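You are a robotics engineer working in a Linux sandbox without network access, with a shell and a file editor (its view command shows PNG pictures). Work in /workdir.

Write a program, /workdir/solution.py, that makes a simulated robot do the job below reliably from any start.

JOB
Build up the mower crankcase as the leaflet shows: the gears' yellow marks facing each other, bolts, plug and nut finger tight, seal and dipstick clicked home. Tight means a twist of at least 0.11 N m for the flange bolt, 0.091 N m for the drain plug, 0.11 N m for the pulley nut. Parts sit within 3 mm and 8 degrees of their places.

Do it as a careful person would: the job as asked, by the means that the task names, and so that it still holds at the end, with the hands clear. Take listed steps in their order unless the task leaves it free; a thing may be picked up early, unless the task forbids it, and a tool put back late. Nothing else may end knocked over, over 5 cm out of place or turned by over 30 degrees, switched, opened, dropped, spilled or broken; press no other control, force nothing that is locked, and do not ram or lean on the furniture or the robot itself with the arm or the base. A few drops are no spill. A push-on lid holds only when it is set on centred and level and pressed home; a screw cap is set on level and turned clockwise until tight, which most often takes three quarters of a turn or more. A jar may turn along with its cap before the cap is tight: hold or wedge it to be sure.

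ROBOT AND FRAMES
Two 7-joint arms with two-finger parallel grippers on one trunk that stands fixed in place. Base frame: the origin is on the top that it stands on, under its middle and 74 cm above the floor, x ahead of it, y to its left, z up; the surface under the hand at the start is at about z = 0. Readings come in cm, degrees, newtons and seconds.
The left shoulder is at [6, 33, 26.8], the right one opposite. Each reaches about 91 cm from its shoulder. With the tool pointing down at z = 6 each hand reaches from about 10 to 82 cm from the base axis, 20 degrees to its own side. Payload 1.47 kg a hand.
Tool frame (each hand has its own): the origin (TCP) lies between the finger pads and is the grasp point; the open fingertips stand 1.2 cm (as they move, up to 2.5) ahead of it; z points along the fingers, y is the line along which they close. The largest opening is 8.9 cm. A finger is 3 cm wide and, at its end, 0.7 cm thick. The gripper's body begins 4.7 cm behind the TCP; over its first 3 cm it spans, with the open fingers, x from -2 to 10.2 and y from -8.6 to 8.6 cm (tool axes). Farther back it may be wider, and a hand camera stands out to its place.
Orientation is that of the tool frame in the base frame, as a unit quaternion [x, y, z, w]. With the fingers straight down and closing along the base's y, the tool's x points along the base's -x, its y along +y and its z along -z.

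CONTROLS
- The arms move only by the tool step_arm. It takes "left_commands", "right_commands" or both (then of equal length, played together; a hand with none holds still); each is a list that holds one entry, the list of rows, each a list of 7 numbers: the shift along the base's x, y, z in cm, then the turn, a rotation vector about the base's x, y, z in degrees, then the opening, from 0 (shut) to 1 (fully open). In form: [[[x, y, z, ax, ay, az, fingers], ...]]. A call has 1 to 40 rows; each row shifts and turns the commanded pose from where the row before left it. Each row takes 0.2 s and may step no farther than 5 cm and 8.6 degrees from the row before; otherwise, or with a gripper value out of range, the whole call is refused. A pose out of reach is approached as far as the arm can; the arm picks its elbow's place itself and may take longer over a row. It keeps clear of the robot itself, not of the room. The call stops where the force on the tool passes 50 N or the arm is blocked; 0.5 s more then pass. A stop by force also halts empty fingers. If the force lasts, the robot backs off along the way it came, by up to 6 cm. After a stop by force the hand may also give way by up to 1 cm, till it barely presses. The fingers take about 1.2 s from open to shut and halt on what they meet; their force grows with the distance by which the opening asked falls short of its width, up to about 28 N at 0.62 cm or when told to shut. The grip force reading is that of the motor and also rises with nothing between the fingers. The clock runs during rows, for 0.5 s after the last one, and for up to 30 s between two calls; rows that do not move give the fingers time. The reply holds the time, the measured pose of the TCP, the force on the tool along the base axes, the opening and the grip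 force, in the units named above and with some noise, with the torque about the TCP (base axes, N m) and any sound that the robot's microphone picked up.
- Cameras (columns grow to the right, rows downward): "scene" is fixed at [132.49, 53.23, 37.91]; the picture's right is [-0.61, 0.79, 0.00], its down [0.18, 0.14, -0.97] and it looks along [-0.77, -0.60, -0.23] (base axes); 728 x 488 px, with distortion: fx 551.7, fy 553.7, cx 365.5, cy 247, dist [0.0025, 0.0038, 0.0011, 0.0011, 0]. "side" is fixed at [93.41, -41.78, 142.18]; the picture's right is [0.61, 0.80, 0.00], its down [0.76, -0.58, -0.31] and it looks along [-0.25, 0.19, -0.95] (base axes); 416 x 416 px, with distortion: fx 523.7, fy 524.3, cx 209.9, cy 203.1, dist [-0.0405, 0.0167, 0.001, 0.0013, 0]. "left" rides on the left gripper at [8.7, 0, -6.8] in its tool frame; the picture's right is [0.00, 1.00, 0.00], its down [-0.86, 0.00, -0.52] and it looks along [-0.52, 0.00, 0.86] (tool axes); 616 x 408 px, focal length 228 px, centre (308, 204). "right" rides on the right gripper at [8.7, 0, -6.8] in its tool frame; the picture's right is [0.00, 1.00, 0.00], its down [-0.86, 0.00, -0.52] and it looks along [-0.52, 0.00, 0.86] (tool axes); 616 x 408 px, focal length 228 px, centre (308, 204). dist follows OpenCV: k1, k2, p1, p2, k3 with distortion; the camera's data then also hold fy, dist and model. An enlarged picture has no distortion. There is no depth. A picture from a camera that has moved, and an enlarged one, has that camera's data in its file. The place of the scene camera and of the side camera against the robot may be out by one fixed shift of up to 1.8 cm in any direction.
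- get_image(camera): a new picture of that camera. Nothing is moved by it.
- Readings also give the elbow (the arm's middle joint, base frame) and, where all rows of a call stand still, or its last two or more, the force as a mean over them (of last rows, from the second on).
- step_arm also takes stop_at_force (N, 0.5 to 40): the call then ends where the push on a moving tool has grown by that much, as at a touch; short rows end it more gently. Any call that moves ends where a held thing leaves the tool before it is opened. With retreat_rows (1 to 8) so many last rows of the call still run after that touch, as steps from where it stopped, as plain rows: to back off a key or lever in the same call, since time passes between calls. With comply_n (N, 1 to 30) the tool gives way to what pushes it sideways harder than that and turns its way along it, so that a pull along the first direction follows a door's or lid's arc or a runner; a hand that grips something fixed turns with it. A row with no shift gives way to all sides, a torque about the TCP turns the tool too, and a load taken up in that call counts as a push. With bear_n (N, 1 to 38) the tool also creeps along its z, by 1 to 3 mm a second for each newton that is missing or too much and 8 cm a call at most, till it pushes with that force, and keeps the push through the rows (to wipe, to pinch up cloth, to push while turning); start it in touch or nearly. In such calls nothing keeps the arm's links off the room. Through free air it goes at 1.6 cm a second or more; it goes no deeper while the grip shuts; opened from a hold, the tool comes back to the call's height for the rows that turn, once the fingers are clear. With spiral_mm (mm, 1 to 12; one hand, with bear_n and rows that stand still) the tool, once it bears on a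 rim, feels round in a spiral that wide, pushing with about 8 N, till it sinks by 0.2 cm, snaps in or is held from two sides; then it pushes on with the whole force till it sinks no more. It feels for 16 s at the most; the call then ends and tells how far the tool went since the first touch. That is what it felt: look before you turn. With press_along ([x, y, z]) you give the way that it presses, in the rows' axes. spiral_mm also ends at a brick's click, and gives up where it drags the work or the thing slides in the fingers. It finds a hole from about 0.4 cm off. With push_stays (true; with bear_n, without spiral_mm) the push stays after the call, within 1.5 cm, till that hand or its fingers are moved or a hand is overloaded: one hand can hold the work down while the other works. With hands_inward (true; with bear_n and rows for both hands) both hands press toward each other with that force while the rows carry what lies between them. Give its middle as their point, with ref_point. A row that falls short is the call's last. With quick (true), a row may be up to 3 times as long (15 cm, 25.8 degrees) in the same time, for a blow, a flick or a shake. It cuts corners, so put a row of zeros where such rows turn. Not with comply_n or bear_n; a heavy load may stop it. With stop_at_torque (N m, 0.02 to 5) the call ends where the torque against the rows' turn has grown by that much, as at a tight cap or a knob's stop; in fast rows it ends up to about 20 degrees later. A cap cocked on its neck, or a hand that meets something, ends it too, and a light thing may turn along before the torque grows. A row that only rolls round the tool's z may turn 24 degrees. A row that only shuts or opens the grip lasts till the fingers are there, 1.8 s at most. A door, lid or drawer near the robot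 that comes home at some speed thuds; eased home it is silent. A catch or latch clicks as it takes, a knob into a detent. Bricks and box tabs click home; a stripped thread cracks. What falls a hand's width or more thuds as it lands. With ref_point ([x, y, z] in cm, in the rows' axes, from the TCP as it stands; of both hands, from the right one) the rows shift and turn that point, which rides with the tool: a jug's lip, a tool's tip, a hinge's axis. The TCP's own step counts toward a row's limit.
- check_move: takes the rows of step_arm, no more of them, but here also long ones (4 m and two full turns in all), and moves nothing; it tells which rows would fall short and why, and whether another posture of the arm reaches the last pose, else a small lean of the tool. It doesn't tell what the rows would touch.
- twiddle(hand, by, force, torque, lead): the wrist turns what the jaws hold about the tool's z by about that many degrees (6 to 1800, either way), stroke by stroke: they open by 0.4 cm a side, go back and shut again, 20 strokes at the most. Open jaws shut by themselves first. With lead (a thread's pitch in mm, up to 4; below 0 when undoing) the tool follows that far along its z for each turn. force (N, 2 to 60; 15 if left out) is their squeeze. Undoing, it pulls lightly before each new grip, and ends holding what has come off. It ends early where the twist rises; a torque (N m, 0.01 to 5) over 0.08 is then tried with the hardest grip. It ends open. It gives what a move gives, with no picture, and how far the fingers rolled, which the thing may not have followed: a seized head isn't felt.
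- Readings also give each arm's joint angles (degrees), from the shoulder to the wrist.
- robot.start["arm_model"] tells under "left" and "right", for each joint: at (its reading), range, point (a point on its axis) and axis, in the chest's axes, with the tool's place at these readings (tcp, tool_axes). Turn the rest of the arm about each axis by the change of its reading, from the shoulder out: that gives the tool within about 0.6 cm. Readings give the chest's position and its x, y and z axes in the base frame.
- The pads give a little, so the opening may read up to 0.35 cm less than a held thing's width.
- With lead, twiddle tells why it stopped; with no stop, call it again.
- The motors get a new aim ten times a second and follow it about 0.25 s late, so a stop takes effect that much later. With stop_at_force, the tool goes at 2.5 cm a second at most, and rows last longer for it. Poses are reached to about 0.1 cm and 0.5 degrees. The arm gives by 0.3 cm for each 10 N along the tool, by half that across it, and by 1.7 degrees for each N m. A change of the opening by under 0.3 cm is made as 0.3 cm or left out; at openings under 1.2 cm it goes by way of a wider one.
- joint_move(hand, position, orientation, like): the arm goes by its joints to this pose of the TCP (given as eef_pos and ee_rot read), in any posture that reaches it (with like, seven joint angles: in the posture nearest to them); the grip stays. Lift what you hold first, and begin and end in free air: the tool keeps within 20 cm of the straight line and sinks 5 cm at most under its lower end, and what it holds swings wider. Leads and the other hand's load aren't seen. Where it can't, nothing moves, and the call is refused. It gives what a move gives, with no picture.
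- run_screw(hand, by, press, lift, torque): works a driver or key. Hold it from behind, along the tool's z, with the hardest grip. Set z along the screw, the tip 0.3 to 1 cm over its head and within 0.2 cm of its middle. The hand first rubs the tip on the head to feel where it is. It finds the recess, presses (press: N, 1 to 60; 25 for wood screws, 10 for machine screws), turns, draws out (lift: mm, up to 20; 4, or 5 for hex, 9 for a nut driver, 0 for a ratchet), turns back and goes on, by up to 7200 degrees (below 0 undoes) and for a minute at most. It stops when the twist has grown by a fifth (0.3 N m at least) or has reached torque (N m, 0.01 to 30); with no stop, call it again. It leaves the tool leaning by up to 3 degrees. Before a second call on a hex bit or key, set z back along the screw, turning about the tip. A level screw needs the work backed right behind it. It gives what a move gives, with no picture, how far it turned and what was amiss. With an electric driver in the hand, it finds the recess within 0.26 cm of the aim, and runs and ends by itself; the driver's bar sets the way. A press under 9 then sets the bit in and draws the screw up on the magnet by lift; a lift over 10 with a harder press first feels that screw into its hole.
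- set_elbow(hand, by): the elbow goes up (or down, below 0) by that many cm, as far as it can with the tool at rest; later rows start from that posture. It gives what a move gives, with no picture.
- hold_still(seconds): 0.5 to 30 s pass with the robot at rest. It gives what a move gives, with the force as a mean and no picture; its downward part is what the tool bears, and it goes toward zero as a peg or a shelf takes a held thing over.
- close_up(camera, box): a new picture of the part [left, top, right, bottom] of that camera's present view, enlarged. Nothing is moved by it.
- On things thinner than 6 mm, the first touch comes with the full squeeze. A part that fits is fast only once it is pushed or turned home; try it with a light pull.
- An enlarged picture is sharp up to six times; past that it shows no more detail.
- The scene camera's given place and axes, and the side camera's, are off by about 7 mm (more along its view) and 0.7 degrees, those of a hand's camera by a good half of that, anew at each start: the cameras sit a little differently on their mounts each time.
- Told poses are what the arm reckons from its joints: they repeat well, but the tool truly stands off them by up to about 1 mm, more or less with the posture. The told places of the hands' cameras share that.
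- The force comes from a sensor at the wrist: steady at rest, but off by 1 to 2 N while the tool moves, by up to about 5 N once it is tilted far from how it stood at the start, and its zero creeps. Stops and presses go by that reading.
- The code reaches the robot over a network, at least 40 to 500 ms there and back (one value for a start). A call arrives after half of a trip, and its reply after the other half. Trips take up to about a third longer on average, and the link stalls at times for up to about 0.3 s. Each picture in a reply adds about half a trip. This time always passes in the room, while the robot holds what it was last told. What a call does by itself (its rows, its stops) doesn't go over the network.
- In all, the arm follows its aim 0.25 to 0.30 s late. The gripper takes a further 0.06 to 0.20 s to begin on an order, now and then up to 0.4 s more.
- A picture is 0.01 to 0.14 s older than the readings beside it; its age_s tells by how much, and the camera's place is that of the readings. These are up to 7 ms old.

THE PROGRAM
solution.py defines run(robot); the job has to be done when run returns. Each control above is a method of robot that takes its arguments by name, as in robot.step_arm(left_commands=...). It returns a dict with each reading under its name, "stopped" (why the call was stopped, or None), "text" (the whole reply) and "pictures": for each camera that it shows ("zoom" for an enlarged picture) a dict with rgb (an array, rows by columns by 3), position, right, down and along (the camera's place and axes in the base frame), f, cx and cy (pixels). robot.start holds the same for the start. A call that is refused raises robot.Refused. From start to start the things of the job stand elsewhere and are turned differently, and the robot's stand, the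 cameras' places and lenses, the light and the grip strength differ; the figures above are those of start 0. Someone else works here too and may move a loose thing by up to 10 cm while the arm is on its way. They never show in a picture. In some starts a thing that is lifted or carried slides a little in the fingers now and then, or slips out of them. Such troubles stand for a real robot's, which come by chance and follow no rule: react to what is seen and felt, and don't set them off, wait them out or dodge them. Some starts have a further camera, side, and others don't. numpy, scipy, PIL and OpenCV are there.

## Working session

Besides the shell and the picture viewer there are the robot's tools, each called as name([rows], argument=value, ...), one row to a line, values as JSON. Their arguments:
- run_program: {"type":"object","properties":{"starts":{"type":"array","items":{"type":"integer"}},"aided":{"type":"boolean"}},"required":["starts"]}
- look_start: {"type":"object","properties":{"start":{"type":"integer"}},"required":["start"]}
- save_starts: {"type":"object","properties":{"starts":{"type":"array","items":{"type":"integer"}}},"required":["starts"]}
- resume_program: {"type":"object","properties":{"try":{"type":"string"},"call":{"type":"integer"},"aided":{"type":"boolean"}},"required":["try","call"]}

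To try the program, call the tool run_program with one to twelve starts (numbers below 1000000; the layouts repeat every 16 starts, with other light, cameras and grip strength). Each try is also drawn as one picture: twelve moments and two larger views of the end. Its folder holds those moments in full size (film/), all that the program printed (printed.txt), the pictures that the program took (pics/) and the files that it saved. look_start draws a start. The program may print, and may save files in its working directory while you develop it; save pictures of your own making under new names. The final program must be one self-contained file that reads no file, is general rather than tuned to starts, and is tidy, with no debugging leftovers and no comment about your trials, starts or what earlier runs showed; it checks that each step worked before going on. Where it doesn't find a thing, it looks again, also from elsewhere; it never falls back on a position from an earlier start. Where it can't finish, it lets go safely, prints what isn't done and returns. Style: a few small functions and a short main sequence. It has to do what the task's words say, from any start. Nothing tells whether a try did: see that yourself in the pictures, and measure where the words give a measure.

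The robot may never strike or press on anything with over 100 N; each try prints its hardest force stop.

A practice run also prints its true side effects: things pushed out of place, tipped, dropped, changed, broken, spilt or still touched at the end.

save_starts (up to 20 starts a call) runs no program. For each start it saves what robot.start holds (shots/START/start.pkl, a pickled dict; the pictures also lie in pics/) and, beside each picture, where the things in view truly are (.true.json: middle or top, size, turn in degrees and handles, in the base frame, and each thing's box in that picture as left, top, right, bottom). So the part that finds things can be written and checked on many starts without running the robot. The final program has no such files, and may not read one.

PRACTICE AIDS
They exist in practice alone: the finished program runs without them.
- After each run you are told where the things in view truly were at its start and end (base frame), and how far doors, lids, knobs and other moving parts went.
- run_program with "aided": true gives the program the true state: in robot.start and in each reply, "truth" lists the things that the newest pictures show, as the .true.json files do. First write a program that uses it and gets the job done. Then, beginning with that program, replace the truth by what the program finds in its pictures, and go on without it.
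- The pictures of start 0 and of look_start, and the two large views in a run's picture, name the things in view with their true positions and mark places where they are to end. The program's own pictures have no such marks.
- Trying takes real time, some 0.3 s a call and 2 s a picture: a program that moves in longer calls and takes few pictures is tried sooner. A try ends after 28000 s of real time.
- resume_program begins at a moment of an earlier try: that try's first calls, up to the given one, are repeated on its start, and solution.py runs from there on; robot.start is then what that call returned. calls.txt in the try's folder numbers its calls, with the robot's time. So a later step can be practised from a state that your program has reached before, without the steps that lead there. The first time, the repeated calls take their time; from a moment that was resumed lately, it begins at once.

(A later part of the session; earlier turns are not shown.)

View /workdir/runs/009_start31/film.png

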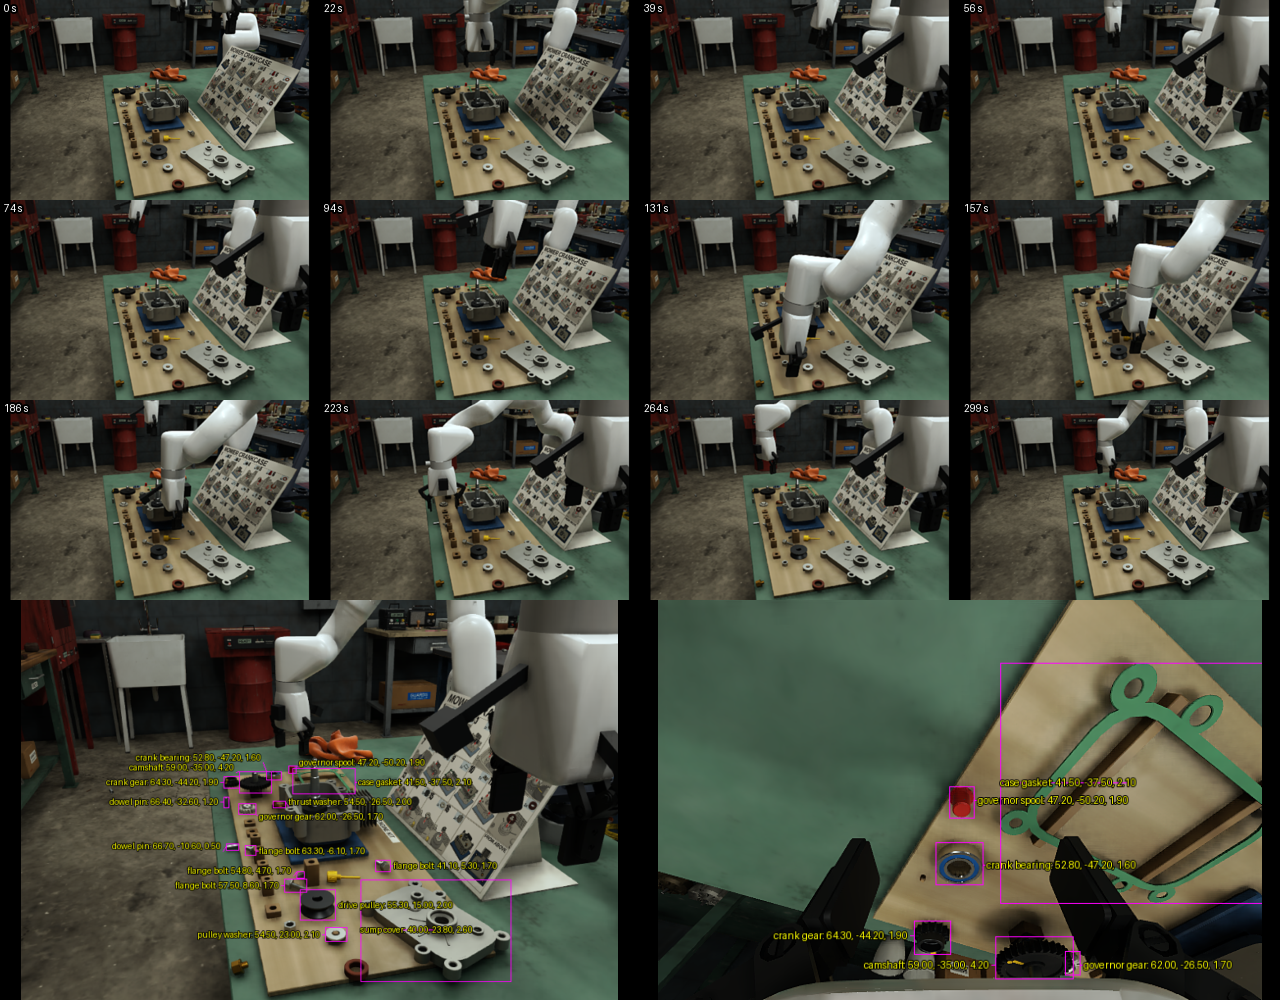

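```bash
cd /workdir; wc -l src/* dev/*; cat src/a_geometry.py src/b_vision.py
```

```text
   74 src/a_geometry.py
  214 src/b_vision.py
  136 src/c_models.py
  190 src/d_search.py
  222 src/e_hand.py
   71 src/f_bench.py
    6 dev/build.py
   63 dev/core0.py
   28 dev/e1.py
   16 dev/e2.py
   15 dev/e3.py
   34 dev/e4.py
   36 dev/e5.py
   13 dev/e6.py
   40 dev/hooks.py
   91 dev/lib.py
   16 dev/mont.py
   44 dev/t_inv.py
   21 dev/util.py
 1330 total
"""Builds up the mower crankcase as the leaflet shows.

Every part is found with the hand cameras by fitting a model of its edges, picked with a grasp that
is checked against a height map, measured again in the hand, put in and inspected.
Lengths are in cm, angles in degrees, forces in N. Poses are 4x4 matrices.
"""
import copy
import itertools

import cv2
import numpy as np
from scipy import ndimage, optimize
from scipy.spatial.transform import Rotation

X, Y, Z = np.eye(3)
RANDOM = np.random.default_rng(0)


# ---------------------------------------------------------------- poses

def shift(x=0.0, y=0.0, z=0.0):
    pose = np.eye(4)
    pose[:3, 3] = x, y, z
    return pose


def turn(axis, degrees=1.0):
    pose = np.eye(4)
    pose[:3, :3] = cv2.Rodrigues(np.radians(degrees) * np.asarray(axis, float))[0]
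    return pose


def frame(position, axes):
    pose = shift(*position)
    pose[:3, :3] = axes
    return pose


def nudge(pose, step):
    """The pose shifted by step[:3] and turned about its own origin by step[3:], in the outer axes."""
    return frame(pose[:3, 3] + step[:3], turn(step[3:])[:3, :3] @ pose[:3, :3])


def offset(start, end):
    """The step for which nudge(start, step) is end."""
    spin = Rotation.from_matrix(end[:3, :3] @ start[:3, :3].T).as_rotvec()
    return np.r_[end[:3, 3] - start[:3, 3], np.degrees(spin)]


def carry(pose, points):
    return np.asarray(points) @ pose[:3, :3].T + pose[:3, 3]


def norm(vectors):
    return np.linalg.norm(vectors, axis=-1)


def unit(vectors):
    return vectors / (norm(vectors)[..., None] + 1e-12)


def heading(vector):
    return np.degrees(np.arctan2(vector[1], vector[0]))


def tilt(pose):
    return np.degrees(np.arccos(np.clip(pose[2, 2], -1, 1)))


def wrap(angle, period=360.0):
    return (angle + period / 2) % period - period / 2


inv = np.linalg.inv


# ---------------------------------------------------------------- edge models and their fit

def dotted(corners, spacing):
    """Evenly spaced points along a polyline, each followed by its direction."""
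    corners = np.asarray(corners, float)
    run = np.r_[0, np.cumsum(norm(np.diff(corners, axis=0)))]
    count = max(int(run[-1] / spacing), 1)
    at = (np.arange(count) + 0.5) * run[-1] / count
    leg = np.searchsorted(run, at) - 1
    way = unit(corners[leg + 1] - corners[leg])
    return np.c_[corners[leg] + way * (at - run[leg])[:, None], way]


def ring(radius, z, x=0.0, y=0.0, section=None):
    angle = np.radians(np.arange(0, 360.1, 0.5))
    radius = radius * (section(angle) if section else 1)
    return np.c_[x + radius * np.cos(angle), y + radius * np.sin(angle), z + 0 * angle]


def hexagon(angle):
    """Radius of a hexagon whose flats, one of them towards y, lie at distance 1."""
    return 1 / np.cos(angle % (np.pi / 3) - np.pi / 6)


class Shape:
    """What a part looks like, in its own frame.

    A solid is a closed (radius, z) profile swept round z, with an optional cross-section in place
    of the circle; its corners give edges and it hides what lies behind it, except along the bore.
    Lines are further edges. Pieces are convex point sets that together enclose the solids.
    """

    def __init__(self, *solids, lines=(), bore=0.0, spacing=0.12):
        self.solids, self.pieces, self.bore = [], [], bore
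        marks, walls = [dotted(line, spacing) for line in lines], []
        for profile, section in solids:
            profile = np.array(profile, float)
            mask = cv2.fillPoly(np.zeros((1000, 400), 'u1'), [np.int32(profile * 50 + [0.5, 200.5])], 1)
            self.solids.append((cv2.erode(mask, np.ones((3, 3))), section))
            marks += [dotted(ring(r, z, section=section), spacing) for r, z in profile if r > 0]
            for (r0, z0), (r1, z1) in zip(profile, np.roll(profile, -1, 0)):
                side = dotted([(r0, 0, z0), (r1, 0, z1)], spacing / 2)
                if z1 > z0:
                    self.pieces.append(np.vstack([ring(r, z, section=section)[::15] for r, z in ((r0, z0), (r1, z1))]))
                if z1 - z0 > 0.15 and section is None:
                    walls.append(side)
                elif z1 - z0 > 0.15 and section is hexagon:
                    side = dotted([(r0 * 1.155, 0, z0), (r1 * 1.155, 0, z1)], spacing)
                    marks += [side @ np.kron(np.eye(2), turn(Z, a)[:3, :3]) for a in range(0, 360, 60)]
        self.marks, self.walls = np.vstack(marks), np.vstack(walls or [np.zeros((0, 6))])
        self.size = norm(np.ptp(self.marks[:, :3], axis=0))

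    def contains(self, points):
        x, y, z = np.moveaxis(points, -1, 0)
        row, inside = np.clip(z * 50 + 200.5, 0, 999).astype(int), np.zeros(x.shape, bool)
        for mask, section in self.solids:
            radius = np.hypot(x, y) / (section(np.arctan2(y, x)) if section else 1)
            inside |= mask[row, np.minimum(radius * 50 + 0.5, 399).astype(int)] > 0
        return inside & (np.hypot(x, y) >= self.bore)

    def hides(self, points, eye):
        steps = np.arange(0.06, self.size, max(0.1, self.size / 50))[:, None, None]
        return self.contains(points + steps * unit(eye - points)).any(0)

    def edges(self, eye):
        """The corner and outline points that are seen from eye, with their directions."""
        r, _, z, dr, _, dz = self.walls.T
        cosine = (r + (eye[2] - z) * dr / dz) / (np.hypot(*eye[:2]) + 1e-9)
        edges = [self.marks]
        for side in (-1, 1):
            angle = np.arctan2(eye[1], eye[0]) + side * np.arccos(np.clip(cosine, -1, 1))
            c, s = np.cos(angle), np.sin(angle)
            edges.append(np.c_[r * c, r * s, z, dr * c, dr * s, dz][np.abs(cosine) < 1])
        edges = np.vstack(edges)
        return edges[~self.hides(edges[:, :3], eye)] if self.solids else edges


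def clearness(tensor, nx, ny):
    """How clearly (0 to 1) the picture changes along (nx, ny) and not across it."""
    xx, xy, yy = np.moveaxis(tensor, -1, 0)
    along = np.maximum(xx * nx * nx + 2 * xy * nx * ny + yy * ny * ny, 0)
    clear = np.maximum(np.sqrt(along) - np.sqrt(np.maximum(xx + yy - along, 0)), 0)
    return clear / (clear + 0.03)


class View:
    """A picture together with its camera's pose (columns right, down, along)."""

    def __init__(self, picture, pose):
        self.rgb, self.pose, self.f = picture['rgb'], pose, picture['f']
        self.centre = np.array([picture['cx'], picture['cy']]) - 0.5
        self.blind, self.cache = np.zeros(self.rgb.shape[:2], 'u1'), {}
        level = cv2.GaussianBlur(np.log(self.rgb.astype('f4') + 25), (0, 0), 0.9)
        gx, gy = (cv2.Scharr(level, -1, dx, 1 - dx, scale=1 / 32) for dx in (1, 0))
        self.tensor = np.dstack([(gx * gx).mean(2), (gx * gy).mean(2), (gy * gy).mean(2)])

    def project(self, points):
        local = (points - self.pose[:3, 3]) @ self.pose[:3, :3]
        return self.centre + self.f * local[..., :2] / np.maximum(local[..., 2:], 0.1)

    def ray(self, pixels, z):
        """Where the lines of sight through these pixels meet the height z."""
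        way = np.insert((np.asarray(pixels) - self.centre) / self.f, 2, 1, axis=-1) @ self.pose[:3, :3].T
        return self.pose[:3, 3] + way * (z - self.pose[2, 3]) / way[..., 2:]

    def silhouette(self, points, grow=0):
        """Mask of the convex hull round the points."""
        corners = cv2.convexHull(np.int32(self.project(points).clip(-5000, 5000) + 0.5))
        mask = cv2.fillConvexPoly(np.zeros_like(self.blind), corners, 1)
        return cv2.dilate(mask, np.ones((2 * grow + 1,) * 2)) > 0

    def shows(self, points):
        """Which points lie in the picture and outside its blind part (fingers, a held thing)."""
        pixels, corner = self.project(points), np.array(self.blind.shape[::-1]) - 3
        u, v = np.int32(np.clip(pixels, 0, corner)).T
        return ((pixels > 2) & (pixels < corner)).all(-1) & (self.blind[v, u] == 0)

    def trace(self, shape, pose):
        """The shape's visible edge points, their pixels and their normals in the picture."""
        edges = shape.edges(carry(inv(pose), self.pose[:3, 3]))
        edges = edges[self.shows(carry(pose, edges[:, :3]))]
        points = carry(pose, edges[:, :3])
        pixels = self.project(points)
        way = unit(self.project(carry(pose, edges[:, :3] + 0.01 * edges[:, 3:])) - pixels)
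        return points, pixels, way[:, ::-1] * [1, -1]

    def sample(self, image, pixels):
        return cv2.remap(image, pixels.astype('f4'), None, cv2.INTER_LINEAR)

    def contrast(self, pixels, normals):
        """How clearly an edge runs across each normal; pixels has a row of places for each."""
        return clearness(self.sample(self.tensor, pixels), *np.float32(normals.T[..., None]))

    def fields(self, slack):
        """For eight directions, the clearest edge within slack pixels of each pixel."""
        if slack not in self.cache:
            fields = [clearness(self.tensor, np.cos(a), np.sin(a)) for a in np.arange(8, dtype='f4') * np.pi / 8]
            fields = [cv2.blur(cv2.dilate(field, np.ones((2 * slack + 1,) * 2)), (3, 3)) for field in fields]
            self.cache[slack] = np.array(fields, 'f2')
        return self.cache[slack]


def profiles(shape, pose, views, basis, reach):
    """Contrast along each edge point's normal, and how far each basis step moves the point on it."""
    along, slopes, steps = [], [], np.arange(-reach, reach + 0.1, 0.5)
    for view in views:
        points, pixels, normals = view.trace(shape, pose)
        if len(points):
            along.append(view.contrast(pixels[:, None] + steps[:, None] * normals[:, None], normals))
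            moved = points + 0.01 * (basis[:, None, :3]
                                     + np.cross(np.radians(basis[:, None, 3:]), points - pose[:3, 3]))
            slopes.append(((view.project(moved) - pixels) * normals).sum(-1).T * 100)
    if not along:
        return np.zeros((1, len(steps))), np.zeros((1, len(basis)))
    return np.vstack(along), np.vstack(slopes)


def explore(along, slopes, start):
    """Random search, narrowing as it goes, for the step that lays most points on edges."""
    some = RANDOM.permutation(len(along))[:250]
    along, slopes, middle = along[some], slopes[some], along.shape[1] // 2
    mean, root = np.zeros(len(start)), np.eye(len(start))
    for count in (1500, 500, 300, 300, 300, 300):
        width = int(np.clip(np.median(norm(slopes @ root)) * 0.5, 2, 40))
        wide = ndimage.uniform_filter1d(ndimage.maximum_filter1d(along, width, 1), width + 1, 1)
        steps = mean + RANDOM.normal(size=(count, len(start))) @ root.T
        at = np.clip(2 * steps @ slopes.T + middle + 0.5, 0, 2 * middle).astype(int)
        merit = wide[np.arange(len(wide)), at].mean(1) - 0.002 * ((start + steps) ** 2).sum(1)
        best = np.argsort(-merit)[:20]
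        elite = steps[best] - steps[best[:4]].mean(0)
        mean = steps[best[:4]].mean(0)
        root = np.linalg.cholesky(elite.T @ elite / 20 + 0.05 * root @ root.T)
    return mean


def settle(along, slopes, start):
    """The step that lays the points on their nearest edges, by weighted least squares."""
    peaks = np.where(along >= ndimage.maximum_filter1d(along, 3, 1), along, 0)
    left, right = np.roll(along, 1, 1), np.roll(along, -1, 1)
    fine = np.clip((right - left) / (2 * (2 * along - left - right) + 1e-6), -0.5, 0.5)
    at = (np.arange(along.shape[1]) - along.shape[1] // 2 + fine) / 2
    step = np.zeros(len(start))
    for width in (2.0, 1.5, 1.2, 1.0, 0.8, 0.8):
        pull = peaks ** 2 * np.exp(-0.5 * ((at - (slopes @ step)[:, None]) / width) ** 2)
        total = pull.sum(1) + 1e-9
        weighted = slopes.T * (total / (total + 0.15)) * 0.3
        step = np.linalg.solve(weighted @ slopes + np.eye(len(step)),
                               weighted @ ((pull * at).sum(1) / total) - start)
    return step


def fit(shape, pose, views, spread, axes=np.eye(3), searches=1):
    """The pose near the given one that suits the views best, and how well it does (0 to 1).

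    spread tells how far it may be off: three shifts and three turns, along and about axes.
    """
    basis = (np.kron(np.eye(2), axes) * spread).T[np.array(spread) > 0]
    step, found = np.zeros(len(basis)), pose
    for search in range(searches):
        scale = 0.4 ** search
        reach = np.percentile(norm(profiles(shape, found, views, basis * scale, 1)[1]), 90)
        along, slopes = profiles(shape, found, views, basis * scale, int(np.clip(2.5 * reach, 6, 120)))
        step += scale * explore(along, slopes, step)
        found = nudge(pose, step @ basis)
    for _ in range(3):
        step += settle(*profiles(shape, found, views, basis, 7), step)
        found = nudge(pose, step @ basis)
    return found, match(shape, found, views)


def match(shape, pose, views):
    return float(profiles(shape, pose, views, np.eye(6)[:1], 1)[0].max(1).mean())
```

```bash
cd /workdir; cat src/c_models.py src/d_search.py
```

```text
# ---------------------------------------------------------------- the case and its parts
# Places are given in the case's frame: under its middle, at the height of the table.

BOARD, RIM = 1.0, 9.48
LID = RIM + 0.2
CRANK, CAM_BORE, GOVERNOR_PIN = (0, -1.85), (0, 3.55), (0, -5.45)
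CRANK_STEPS = [(1.4, 7.63), (1.1, 9.4), (1.0, 13.5), (0.8, 15.5), (0.5, 17.15)]
BOLT_HOLES = [(5.1, 8.46), (-5.1, -8.46), (5.1, -8.46), (-5.1, 8.46)]
DOWEL_HOLES = [(-6.05, -4.0), (6.05, 4.0)]
DIPSTICK_HOLE, DRAIN_HOLE = (2.9, -5.95), (2.2, 5.15)


def rounded_box(x, y, radius, z):
    angles = np.radians([90 * k + a for k in range(5) for a in (0, 30, 60, 90)][:17])
    corners = np.repeat([(1, 1), (-1, 1), (-1, -1), (1, -1), (1, 1)], 4, 0)[:17] * [x - radius, y - radius]
    return np.c_[corners + radius * np.c_[np.cos(angles), np.sin(angles)], np.full(17, z)]


def joint_face(z):
    """The outline that case, gasket and cover share: a rounded box with six eyes."""
    lines = [[(-2.5, 8.77 * s, z), (2.5, 8.77 * s, z)] for s in (1, -1)]
    lines += [[(5.42 * s, -5.9 * s, z), (5.42 * s, 3.1 * s, z)] for s in (1, -1)]
    for x, y in BOLT_HOLES + DOWEL_HOLES:
        corner = (x, y) in BOLT_HOLES
        eye = ring(1.1 if corner else 1.04, z, x, y)[1:]
        lines += [ring(0.45 if corner else 0.55, z, x, y),
                  np.roll(eye, 230 - 2 * round(heading((x, 0.6 * y * corner))), 0)[:460]]
    return lines


def teeth(count, root, tooth_at):
    """Cross-section of a gear of radius 1 with a tooth at the angle tooth_at."""
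    def section(angle):
        phase = np.abs(wrap((np.degrees(angle) - tooth_at) * count / 360, 1))
        return np.interp(phase, (0.035, 0.175, 0.25), (1, (1 + root) / 2, root))
    return section


def rod(*profile, section=None):
    return [(0, profile[0][1]), *profile, (0, profile[-1][1])], section


def tube(*profile):
    return profile, None


class Part:
    """A kind of part. Its frame has the origin under it and stands as it is built in.

    rests: the tilts in which it may lie about. period: the turn about z after which its shape looks
    the same (0 if it is round). mark: a spot of yellow paint. flat: the edge of a D-shaped hole.
    """

    def __init__(self, name, colour, shape, rests=(0,), period=0, count=1, mark=None, flat=None, pieces=None):
        self.name, self.colour, self.shape, self.count = name, colour, shape, count
        self.rests, self.period, self.mark, self.flat = rests, period, mark, flat
        self.pieces = pieces or shape.pieces
        self.points = np.vstack(self.pieces)
        self.height, self.radius = self.points[:, 2].max(), norm(self.points[:, :2]).max()
        self.middle = np.array([0, 0, self.height / 2])

    def attitudes(self, rest):
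        """Ways to lie on a level top at this tilt, with the middle over the origin."""
        upright = rest % 180 == 0
        step = np.clip(30 / self.radius, 4, 20) if upright else 15
        for angle in np.arange(0, max(self.period, 1) if upright else 360, step):
            pose = turn(Z, angle) @ turn(Y, rest) @ shift(*-self.middle)
            yield shift(z=-carry(pose, self.points)[:, 2].min()) @ pose


def slab(lines, bottom=0.0):
    points = np.vstack([dotted(line, 0.7)[:, :3] for line in lines])
    return np.vstack([points, points * [1, 1, 0] + bottom * Z])


CASE = Shape(lines=[*joint_face(RIM), rounded_box(4.7, 8.05, 2.15, RIM)], spacing=0.2)
CRANK_GEAR = Part('crank gear', 'grey', Shape(
    rod((1.97, 0), (1.97, 0.98), section=teeth(16, 0.77, 90)), rod((1.45, 0.98), (1.45, 1.8)),
    lines=[ring(1.16, 1.8)], bore=1.15), period=22.5, mark=(0, 1.33, 1.85))
CAMSHAFT = Part('camshaft', 'grey', Shape(
    rod((3.8, 2.7), (3.8, 3.62), section=teeth(32, 0.875, 95.625)),
    rod((0.7, 3.62), (0.7, 5.72), (0.52, 6.0)), rod((0.52, 0), (0.7, 0.28), (0.7, 2.7)),
    lines=[ring(2.9, 3.62), ring(1.1, 3.62)], spacing=0.15), period=11.25, mark=(0, -2.2, 3.62))
GOVERNOR_GEAR = Part('governor gear', 'grey', Shape(
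    rod((1.97, 0), (1.97, 0.92), section=teeth(16, 0.77, 101.25)), rod((1.22, 0.92), (1.22, 1.37)),
    lines=[ring(0.84, 1.39), ring(0.335, 1.39)]), period=22.5)
SPOOL = Part('governor spool', 'red', Shape(
    rod((0.9, 0), (0.9, 0.15), (0.62, 0.15), (0.62, 1.68), (0.52, 1.8)), spacing=0.08), rests=(0, 99, 180))
THRUST_WASHER = Part('thrust washer', 'orange', Shape(tube((0.98, 0), (1.7, 0), (1.7, 0.19), (0.98, 0.19))))
BEARING = Part('bearing', 'blue', Shape(
    tube((0.98, 0), (2.0, 0), (2.0, 1.1), (1.92, 1.2), (1.03, 1.2), (0.98, 1.1)),
    lines=[ring(1.67, 1.2), ring(1.27, 1.2)]))
DOWEL = Part('dowel', 'steel', Shape(
    rod((0.37, 0), (0.5, 0.14), (0.5, 2.26), (0.37, 2.4)), spacing=0.08), rests=(0, 65, 90), count=2)
GASKET = Part('gasket', 'green', Shape(
    lines=[*joint_face(0.2), rounded_box(4.7, 8.05, 2.15, 0.2)], spacing=0.2),
    period=180, pieces=[slab(joint_face(0.2))])
BOSSES = [ring(2.2, 3.1, *CRANK), ring(0.85, 2.1, *DIPSTICK_HOLE), ring(0.93, 2.35, *DRAIN_HOLE)]
COVER = Part('cover', 'grey', Shape(lines=[
    *joint_face(1.6), *BOSSES, ring(1.74, 3.1, *CRANK), ring(0.54, 2.1, *DIPSTICK_HOLE),
    ring(0.57, 2.35, *DRAIN_HOLE)], spacing=0.2),
    period=360, pieces=[slab(joint_face(1.6)), *(slab([boss], 1.6) for boss in BOSSES)])
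BOLT = Part('bolt', 'steel', Shape(
    rod((0.3, 0), (0.38, 0.1), (0.38, 2.58), (0.9, 2.58), (0.9, 2.71)),
    rod((0.652, 2.71), (0.652, 3.61), (0.575, 3.7), section=hexagon), spacing=0.1),
    rests=(0, 55, 78, 100, 180), period=60, count=4)
SEAL = Part('seal', 'red', Shape(tube(
    (0.96, 0.1), (1.06, 0), (1.5, 0), (1.6, 0.1), (1.6, 0.9), (1.5, 1.0), (1.06, 1.0), (0.96, 0.9))), rests=(0, 35))
DIPSTICK = Part('dipstick', 'yellow', Shape(rod(
    (0.11, 0), (0.2, 0.1), (0.2, 3.33), (0.34, 3.33), (0.47, 3.47), (0.47, 4.04), (1.0, 4.04), (1.0, 5.67),
    (0.8, 5.8)), spacing=0.1), rests=(0, 90))
PLUG = Part('drain plug', 'yellow', Shape(
    rod((0.355, 0), (0.47, 0.12), (0.47, 0.9), (1.0, 0.9), (1.0, 1.02)),
    rod((0.8, 1.02), (0.8, 2.1), section=hexagon), spacing=0.1), rests=(0, 98, 180), period=60)
PULLEY = Part('pulley', 'grey', Shape(
    rod((2.7, 0), (2.7, 0.18), (1.9, 0.8), (1.9, 1.2), (2.7, 1.82), (2.7, 2.0)), lines=[ring(0.84, 2.0)], bore=0.8),
    flat=Shape(lines=[[(-0.5, y, z), (0.5, y, z)] for y, z in ((-0.67, 2.0), (-0.6, 1.92))], spacing=0.03))
PULLEY_WASHER = Part('pulley washer', 'grey', Shape(tube((0.57, 0), (1.48, 0), (1.48, 0.3), (0.57, 0.3))))
NUT = Part('nut', 'steel', Shape(
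    rod((0.82, 0), (0.82, 1.1), section=hexagon), lines=[ring(0.61, 1.1), ring(0.61, 0)], bore=0.53, spacing=0.08),
    rests=(0, 30, 90), period=60)
LARGE = [CAMSHAFT, BEARING, PULLEY, CRANK_GEAR, GOVERNOR_GEAR, DIPSTICK, PLUG, SEAL, SPOOL, THRUST_WASHER,
         PULLEY_WASHER]
SMALL = [BOLT, NUT, DOWEL]
KIT = [part for part in [GASKET, COVER, *LARGE, *SMALL] for _ in range(part.count)]

# The fittings of the kit's board, as boxes: middle x, middle y, half length, half width, top.
CASE_BOXES = [(0, 0, 6.2, 9.6, RIM), (0, 0, 7.1, 5.1, RIM), (-9.2, -1.85, 3.2, 3.6, 8.3), (*CRANK, 1, 1, 17.2)]
FITTINGS = [(0, 0, 16, 41, BOARD), (0, 0, 7.5, 11, 1.8), (5, 17.5, 1.15, 1.15, 5.0), (9.5, -25, 1.3, 1.3, 2.5),
            (13, 24.5, 1.15, 1.15, 2.2), (7, -39, 0.3, 0.3, 2.2), (5, -16.5, 0.85, 0.85, 2.1),
            (5, -16.5, 1.9, 0.25, 1.9), (5, 33, 0.45, 0.45, 2.3), (5, 33, 1.7, 0.25, 1.9),
            *[(13, y, 1.15, 1.15, 1.8) for y in (-9, -4)], *[(-8, y, 6.3, 0.35, 2.0) for y in (-22, -33)],
            *[(13, y, 0.95, 0.95, 3.55) for y in (2, 7.5, 13, 18.5)]]
TABLE_FRONT, LEAFLET_FRONT = 69.5, 31.0


# ---------------------------------------------------------------- finding things in pictures

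class Thing:
    """One part, its pose and how well that suits the pictures."""

    def __init__(self, part, pose, score=1.0):
        self.part, self.pose, self.score = part, pose, score

    @property
    def middle(self):
        return carry(self.pose, self.part.middle)

    @property
    def points(self):
        return carry(self.pose, self.part.points)

    def overlaps(self, other):
        return norm((self.middle - other.middle)[:2]) < 0.5 + min(self.part.radius, other.part.radius)


CAMERA = frame([8.66, 0, -6.8], np.array([[0, 1, 0], [-0.856, 0, -0.517], [-0.517, 0, 0.856]]).T)


def calibrate(views, case):
    """The camera's true place on the hand, the case's pose and the error left, in pixels."""
    points = CASE.marks[::10, :3]
    seen = [view.project(carry(fit(CASE, case, [view], (.8, .8, .8, .5, .5, .5), searches=2)[0], points))
            for _, view in views]

    def errors(x):
        for tool, view in views:
            view.pose = tool @ nudge(CAMERA, x[:6])
        placed = carry(nudge(case, np.r_[x[6:8], 0, 0, 0, x[8]]), points)
        return np.ravel([view.project(placed) - pixels for (_, view), pixels in zip(views, seen)])

    x = optimize.least_squares(errors, np.zeros(9)).x
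    return nudge(CAMERA, x[:6]), nudge(case, np.r_[x[6:8], 0, 0, 0, x[8]]), errors(x).std()


def scan(shape, poses, view, reach, step):
    """Each pose slid sideways, by up to reach, to where its edges match best; the best come first."""
    slides = np.mgrid[-reach:reach + 1e-6:step, -reach:reach + 1e-6:step, 0:1].reshape(3, -1).T
    slack = round(0.6 * step * view.f / norm(poses[0][:3, 3] - view.pose[:3, 3]))
    fields, found = view.fields(max(slack, 1)), []
    for pose in poses:
        points, _, normals = view.trace(shape, pose)
        if len(points) > 20:
            some = np.linspace(0, len(points) - 1, min(len(points), 120)).astype(int)
            bins = np.round(np.arctan2(normals[some, 1], normals[some, 0]) * 8 / np.pi).astype(int) % 8
            u, v = np.moveaxis(view.project(points[some] + slides[:, None]) + 0.5, -1, 0).astype(int)
            merit = fields[bins, v.clip(0, fields.shape[1] - 1), u.clip(0, fields.shape[2] - 1)].mean(1)
            found.append((merit.max(), shift(*slides[merit.argmax()]) @ pose))
    return [pose for _, pose in sorted(found, key=lambda entry: -entry[0])]


def tints(view):
    """Logarithm of red over green and of blue over green for every pixel."""
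    level = np.log(cv2.GaussianBlur(view.rgb.astype('f4'), (0, 0), 1) + 8)
    return level[..., ::2] - level[..., 1:2]


def colours(view):
    """Masks of the parts' colours, judged against the tint of the wooden board."""
    red, blue = np.moveaxis(tints(view) - view.wood, -1, 0)
    grey = (blue > 0.11) & (blue < 0.45) & (red > -0.24) & (red < 0.2)
    return {'grey': grey, 'steel': grey & (blue > 0.125) & (view.rgb[..., 1] > 40), 'blue': blue > 0.45,
            'red': (red > 0.38) & (blue > -0.35), 'orange': (red > 0.15) & (blue < -0.2) & (red > -0.6 * blue),
            'yellow': (blue < -0.5) & (red < 0.45), 'green': (red < -0.25) & (blue < 0.4)}


def box_corners(x, y, half_x, half_y, top):
    return np.array(list(itertools.product((x - half_x, x + half_x), (y - half_y, y + half_y), (0, top))))


def floor_at(case, point):
    x, y, _ = carry(inv(case), point)
    return BOARD if abs(x) < FITTINGS[0][2] and abs(y) < FITTINGS[0][3] else 0.0


def yellowness(part, pose, views):
    """How yellow the views are, at most, where the part's mark should be."""
    spot = carry(pose, part.mark)[None]
    seen = [view.sample(view.rgb, view.project(spot)[None])[0, 0] + 8.0 for view in views if view.shows(spot)[0]]
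    return max((np.log(green / blue) for _, green, blue in seen), default=0.0)


def orient(part, pose, views):
    """The pose turned about the part's axis so that its flats or its mark lie as in the views."""
    if part.mark:
        turns, merit = np.arange(0, 360, part.period), lambda turned: yellowness(part, turned, views)
    elif part.flat:
        turns, merit = np.arange(0, 360, 2), lambda turned: match(part.flat, turned, views)
    else:
        turns, merit = range(0, 60 if part.period == 60 else 1, 8), lambda turned: match(part.shape, turned, views)
    return max((pose @ turn(Z, angle) for angle in turns), key=merit)


def guesses(part, spots, floor, view):
    """Likely poses of a part whose patch in the view covers these spots."""
    middle = spots.mean(0)
    spread, ways = np.linalg.eigh(np.cov(spots[:, :2].T))
    place = shift(*cv2.minEnclosingCircle(np.float32(spots[:, :2]))[0], floor)
    slender = part.height > 3 * part.radius
    for rest in part.rests:
        poses = [place @ attitude for attitude in part.attitudes(rest)]
        if slender and rest % 180:
            for way in (ways[:, 1], -ways[:, 1]) if spread[1] > 1.5 * spread[0] else ():
                yield place @ turn(Z, heading(way)) @ next(part.attitudes(rest))
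        else:
            reach = 0.5 + 0.3 * norm(spots - middle).max()
            yield from scan(part.shape, poses, view, reach, 0.08 + 0.05 * reach)[:2]


def coverage(part, pose, view, patch):
    """How well (0 to 1) the part would cover a patch of the picture and little else."""
    body = view.silhouette(carry(pose, part.points))
    if part.shape.solids:
        rows, columns = np.nonzero(body)
        behind = view.ray(np.c_[columns, rows], carry(pose, part.points)[:, 2].min())
        body[rows, columns] = part.shape.hides(carry(inv(pose), behind), carry(inv(pose), view.pose[:3, 3]))
    shared = (body & patch).sum()
    return shared / patch.sum() * (shared / (body.sum() + 1)) ** 0.3


def patches(view, mask):
    """Each patch of the mask as its pixels, their convex hull and the radius (cm) of the circle round it."""
    scale = view.f / view.pose[2, 3] / 1.1
    mask = cv2.morphologyEx(mask.astype('u1'), cv2.MORPH_OPEN, np.ones((3, 3)))
    mask = cv2.morphologyEx(mask, cv2.MORPH_CLOSE, np.ones((int(0.35 * scale) | 1,) * 2))
    for outline in cv2.findContours(mask, cv2.RETR_EXTERNAL, cv2.CHAIN_APPROX_SIMPLE)[0]:
        if cv2.contourArea(cv2.convexHull(outline)) > 0.25 * scale ** 2:
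            hull = cv2.fillConvexPoly(np.zeros_like(mask), cv2.convexHull(outline), 1) > 0
            yield hull & (mask > 0), hull, cv2.minEnclosingCircle(outline)[1] / scale


def candidates(part, views, mask, case):
    """The Things of this kind that the patches of the mask, which belongs to the first view, may be."""
    view, lean = views[0], 30 / (part.shape.size + 1)
    for pixels, hull, radius in patches(view, mask):
        if not 0.5 * part.radius < radius < 0.9 * part.shape.size:
            continue
        patch = hull if part in (GASKET, COVER, BEARING) else pixels
        floor = floor_at(case, view.ray(np.argwhere(patch).mean(0)[::-1], BOARD))
        spots = view.ray(np.argwhere(patch)[:, ::-1], floor + min(part.height / 2, part.radius))
        for pose in guesses(part, spots, floor, view):
            pose = fit(part.shape, orient(part, pose, views), views, (.25, .25, .4, lean, lean, lean))[0]
            if part.period == 60:
                pose = fit(part.shape, orient(part, pose, views), views, (.1, .1, .2, 4, 4, 4))[0]
            score = match(part.shape, pose, views) * coverage(part, pose, view, patch)
            if part.mark and yellowness(part, orient(part, pose, views), views) < 0.7:
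                score *= 0.6
            yield Thing(part, pose, score * view.shows(carry(pose, part.points)).mean())


def free_colours(view, case, known):
    """The colour masks without the case, the known things and what lies beyond the table."""
    ahead = view.ray(np.dstack(np.indices(view.blind.shape)[::-1]), 0)[..., 0]
    free = (ahead < TABLE_FRONT + 1) & (ahead > LEAFLET_FRONT - 5) & (view.blind == 0)
    for box in CASE_BOXES:
        free &= ~view.silhouette(carry(case, box_corners(*box)), 2)
    for thing in known:
        if thing.part is not GASKET:
            free &= ~view.silhouette(thing.points, 2)
    masks = {name: mask & free for name, mask in colours(view).items()}
    masks['green'] &= view.silhouette(carry(case, box_corners(*FITTINGS[0])))
    return masks


def inventory(views, case, wanted):
    """The wanted parts that the views show. Small steel parts are only noted, each as a standing bolt."""
    things = []
    for group in ([GASKET, COVER], LARGE):
        masks = [free_colours(view, case, things) for view in views]
        seen = [thing for part in group if part in wanted for view, mask in zip(views, masks)
                for thing in candidates(part, [view], mask[part.colour], case)]
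        for thing in sorted(seen, key=lambda thing: -thing.score):
            if thing.score > 0.3 and not any(thing.part is other.part or thing.overlaps(other) for other in things):
                things.append(thing)
    spots = []
    for view in views:
        for pixels, _, radius in patches(view, free_colours(view, case, things)['steel']):
            place = view.ray(np.argwhere(pixels).mean(0)[::-1], 2.0) * [1, 1, 0]
            if radius < 4:
                spots.append(Thing(BOLT, shift(*place), (tints(view) - view.wood)[pixels, 1].mean()))
    for spot in sorted(spots, key=lambda spot: -spot.score):
        if not any(spot.overlaps(other) for other in things):
            things.append(spot)
    return things
```

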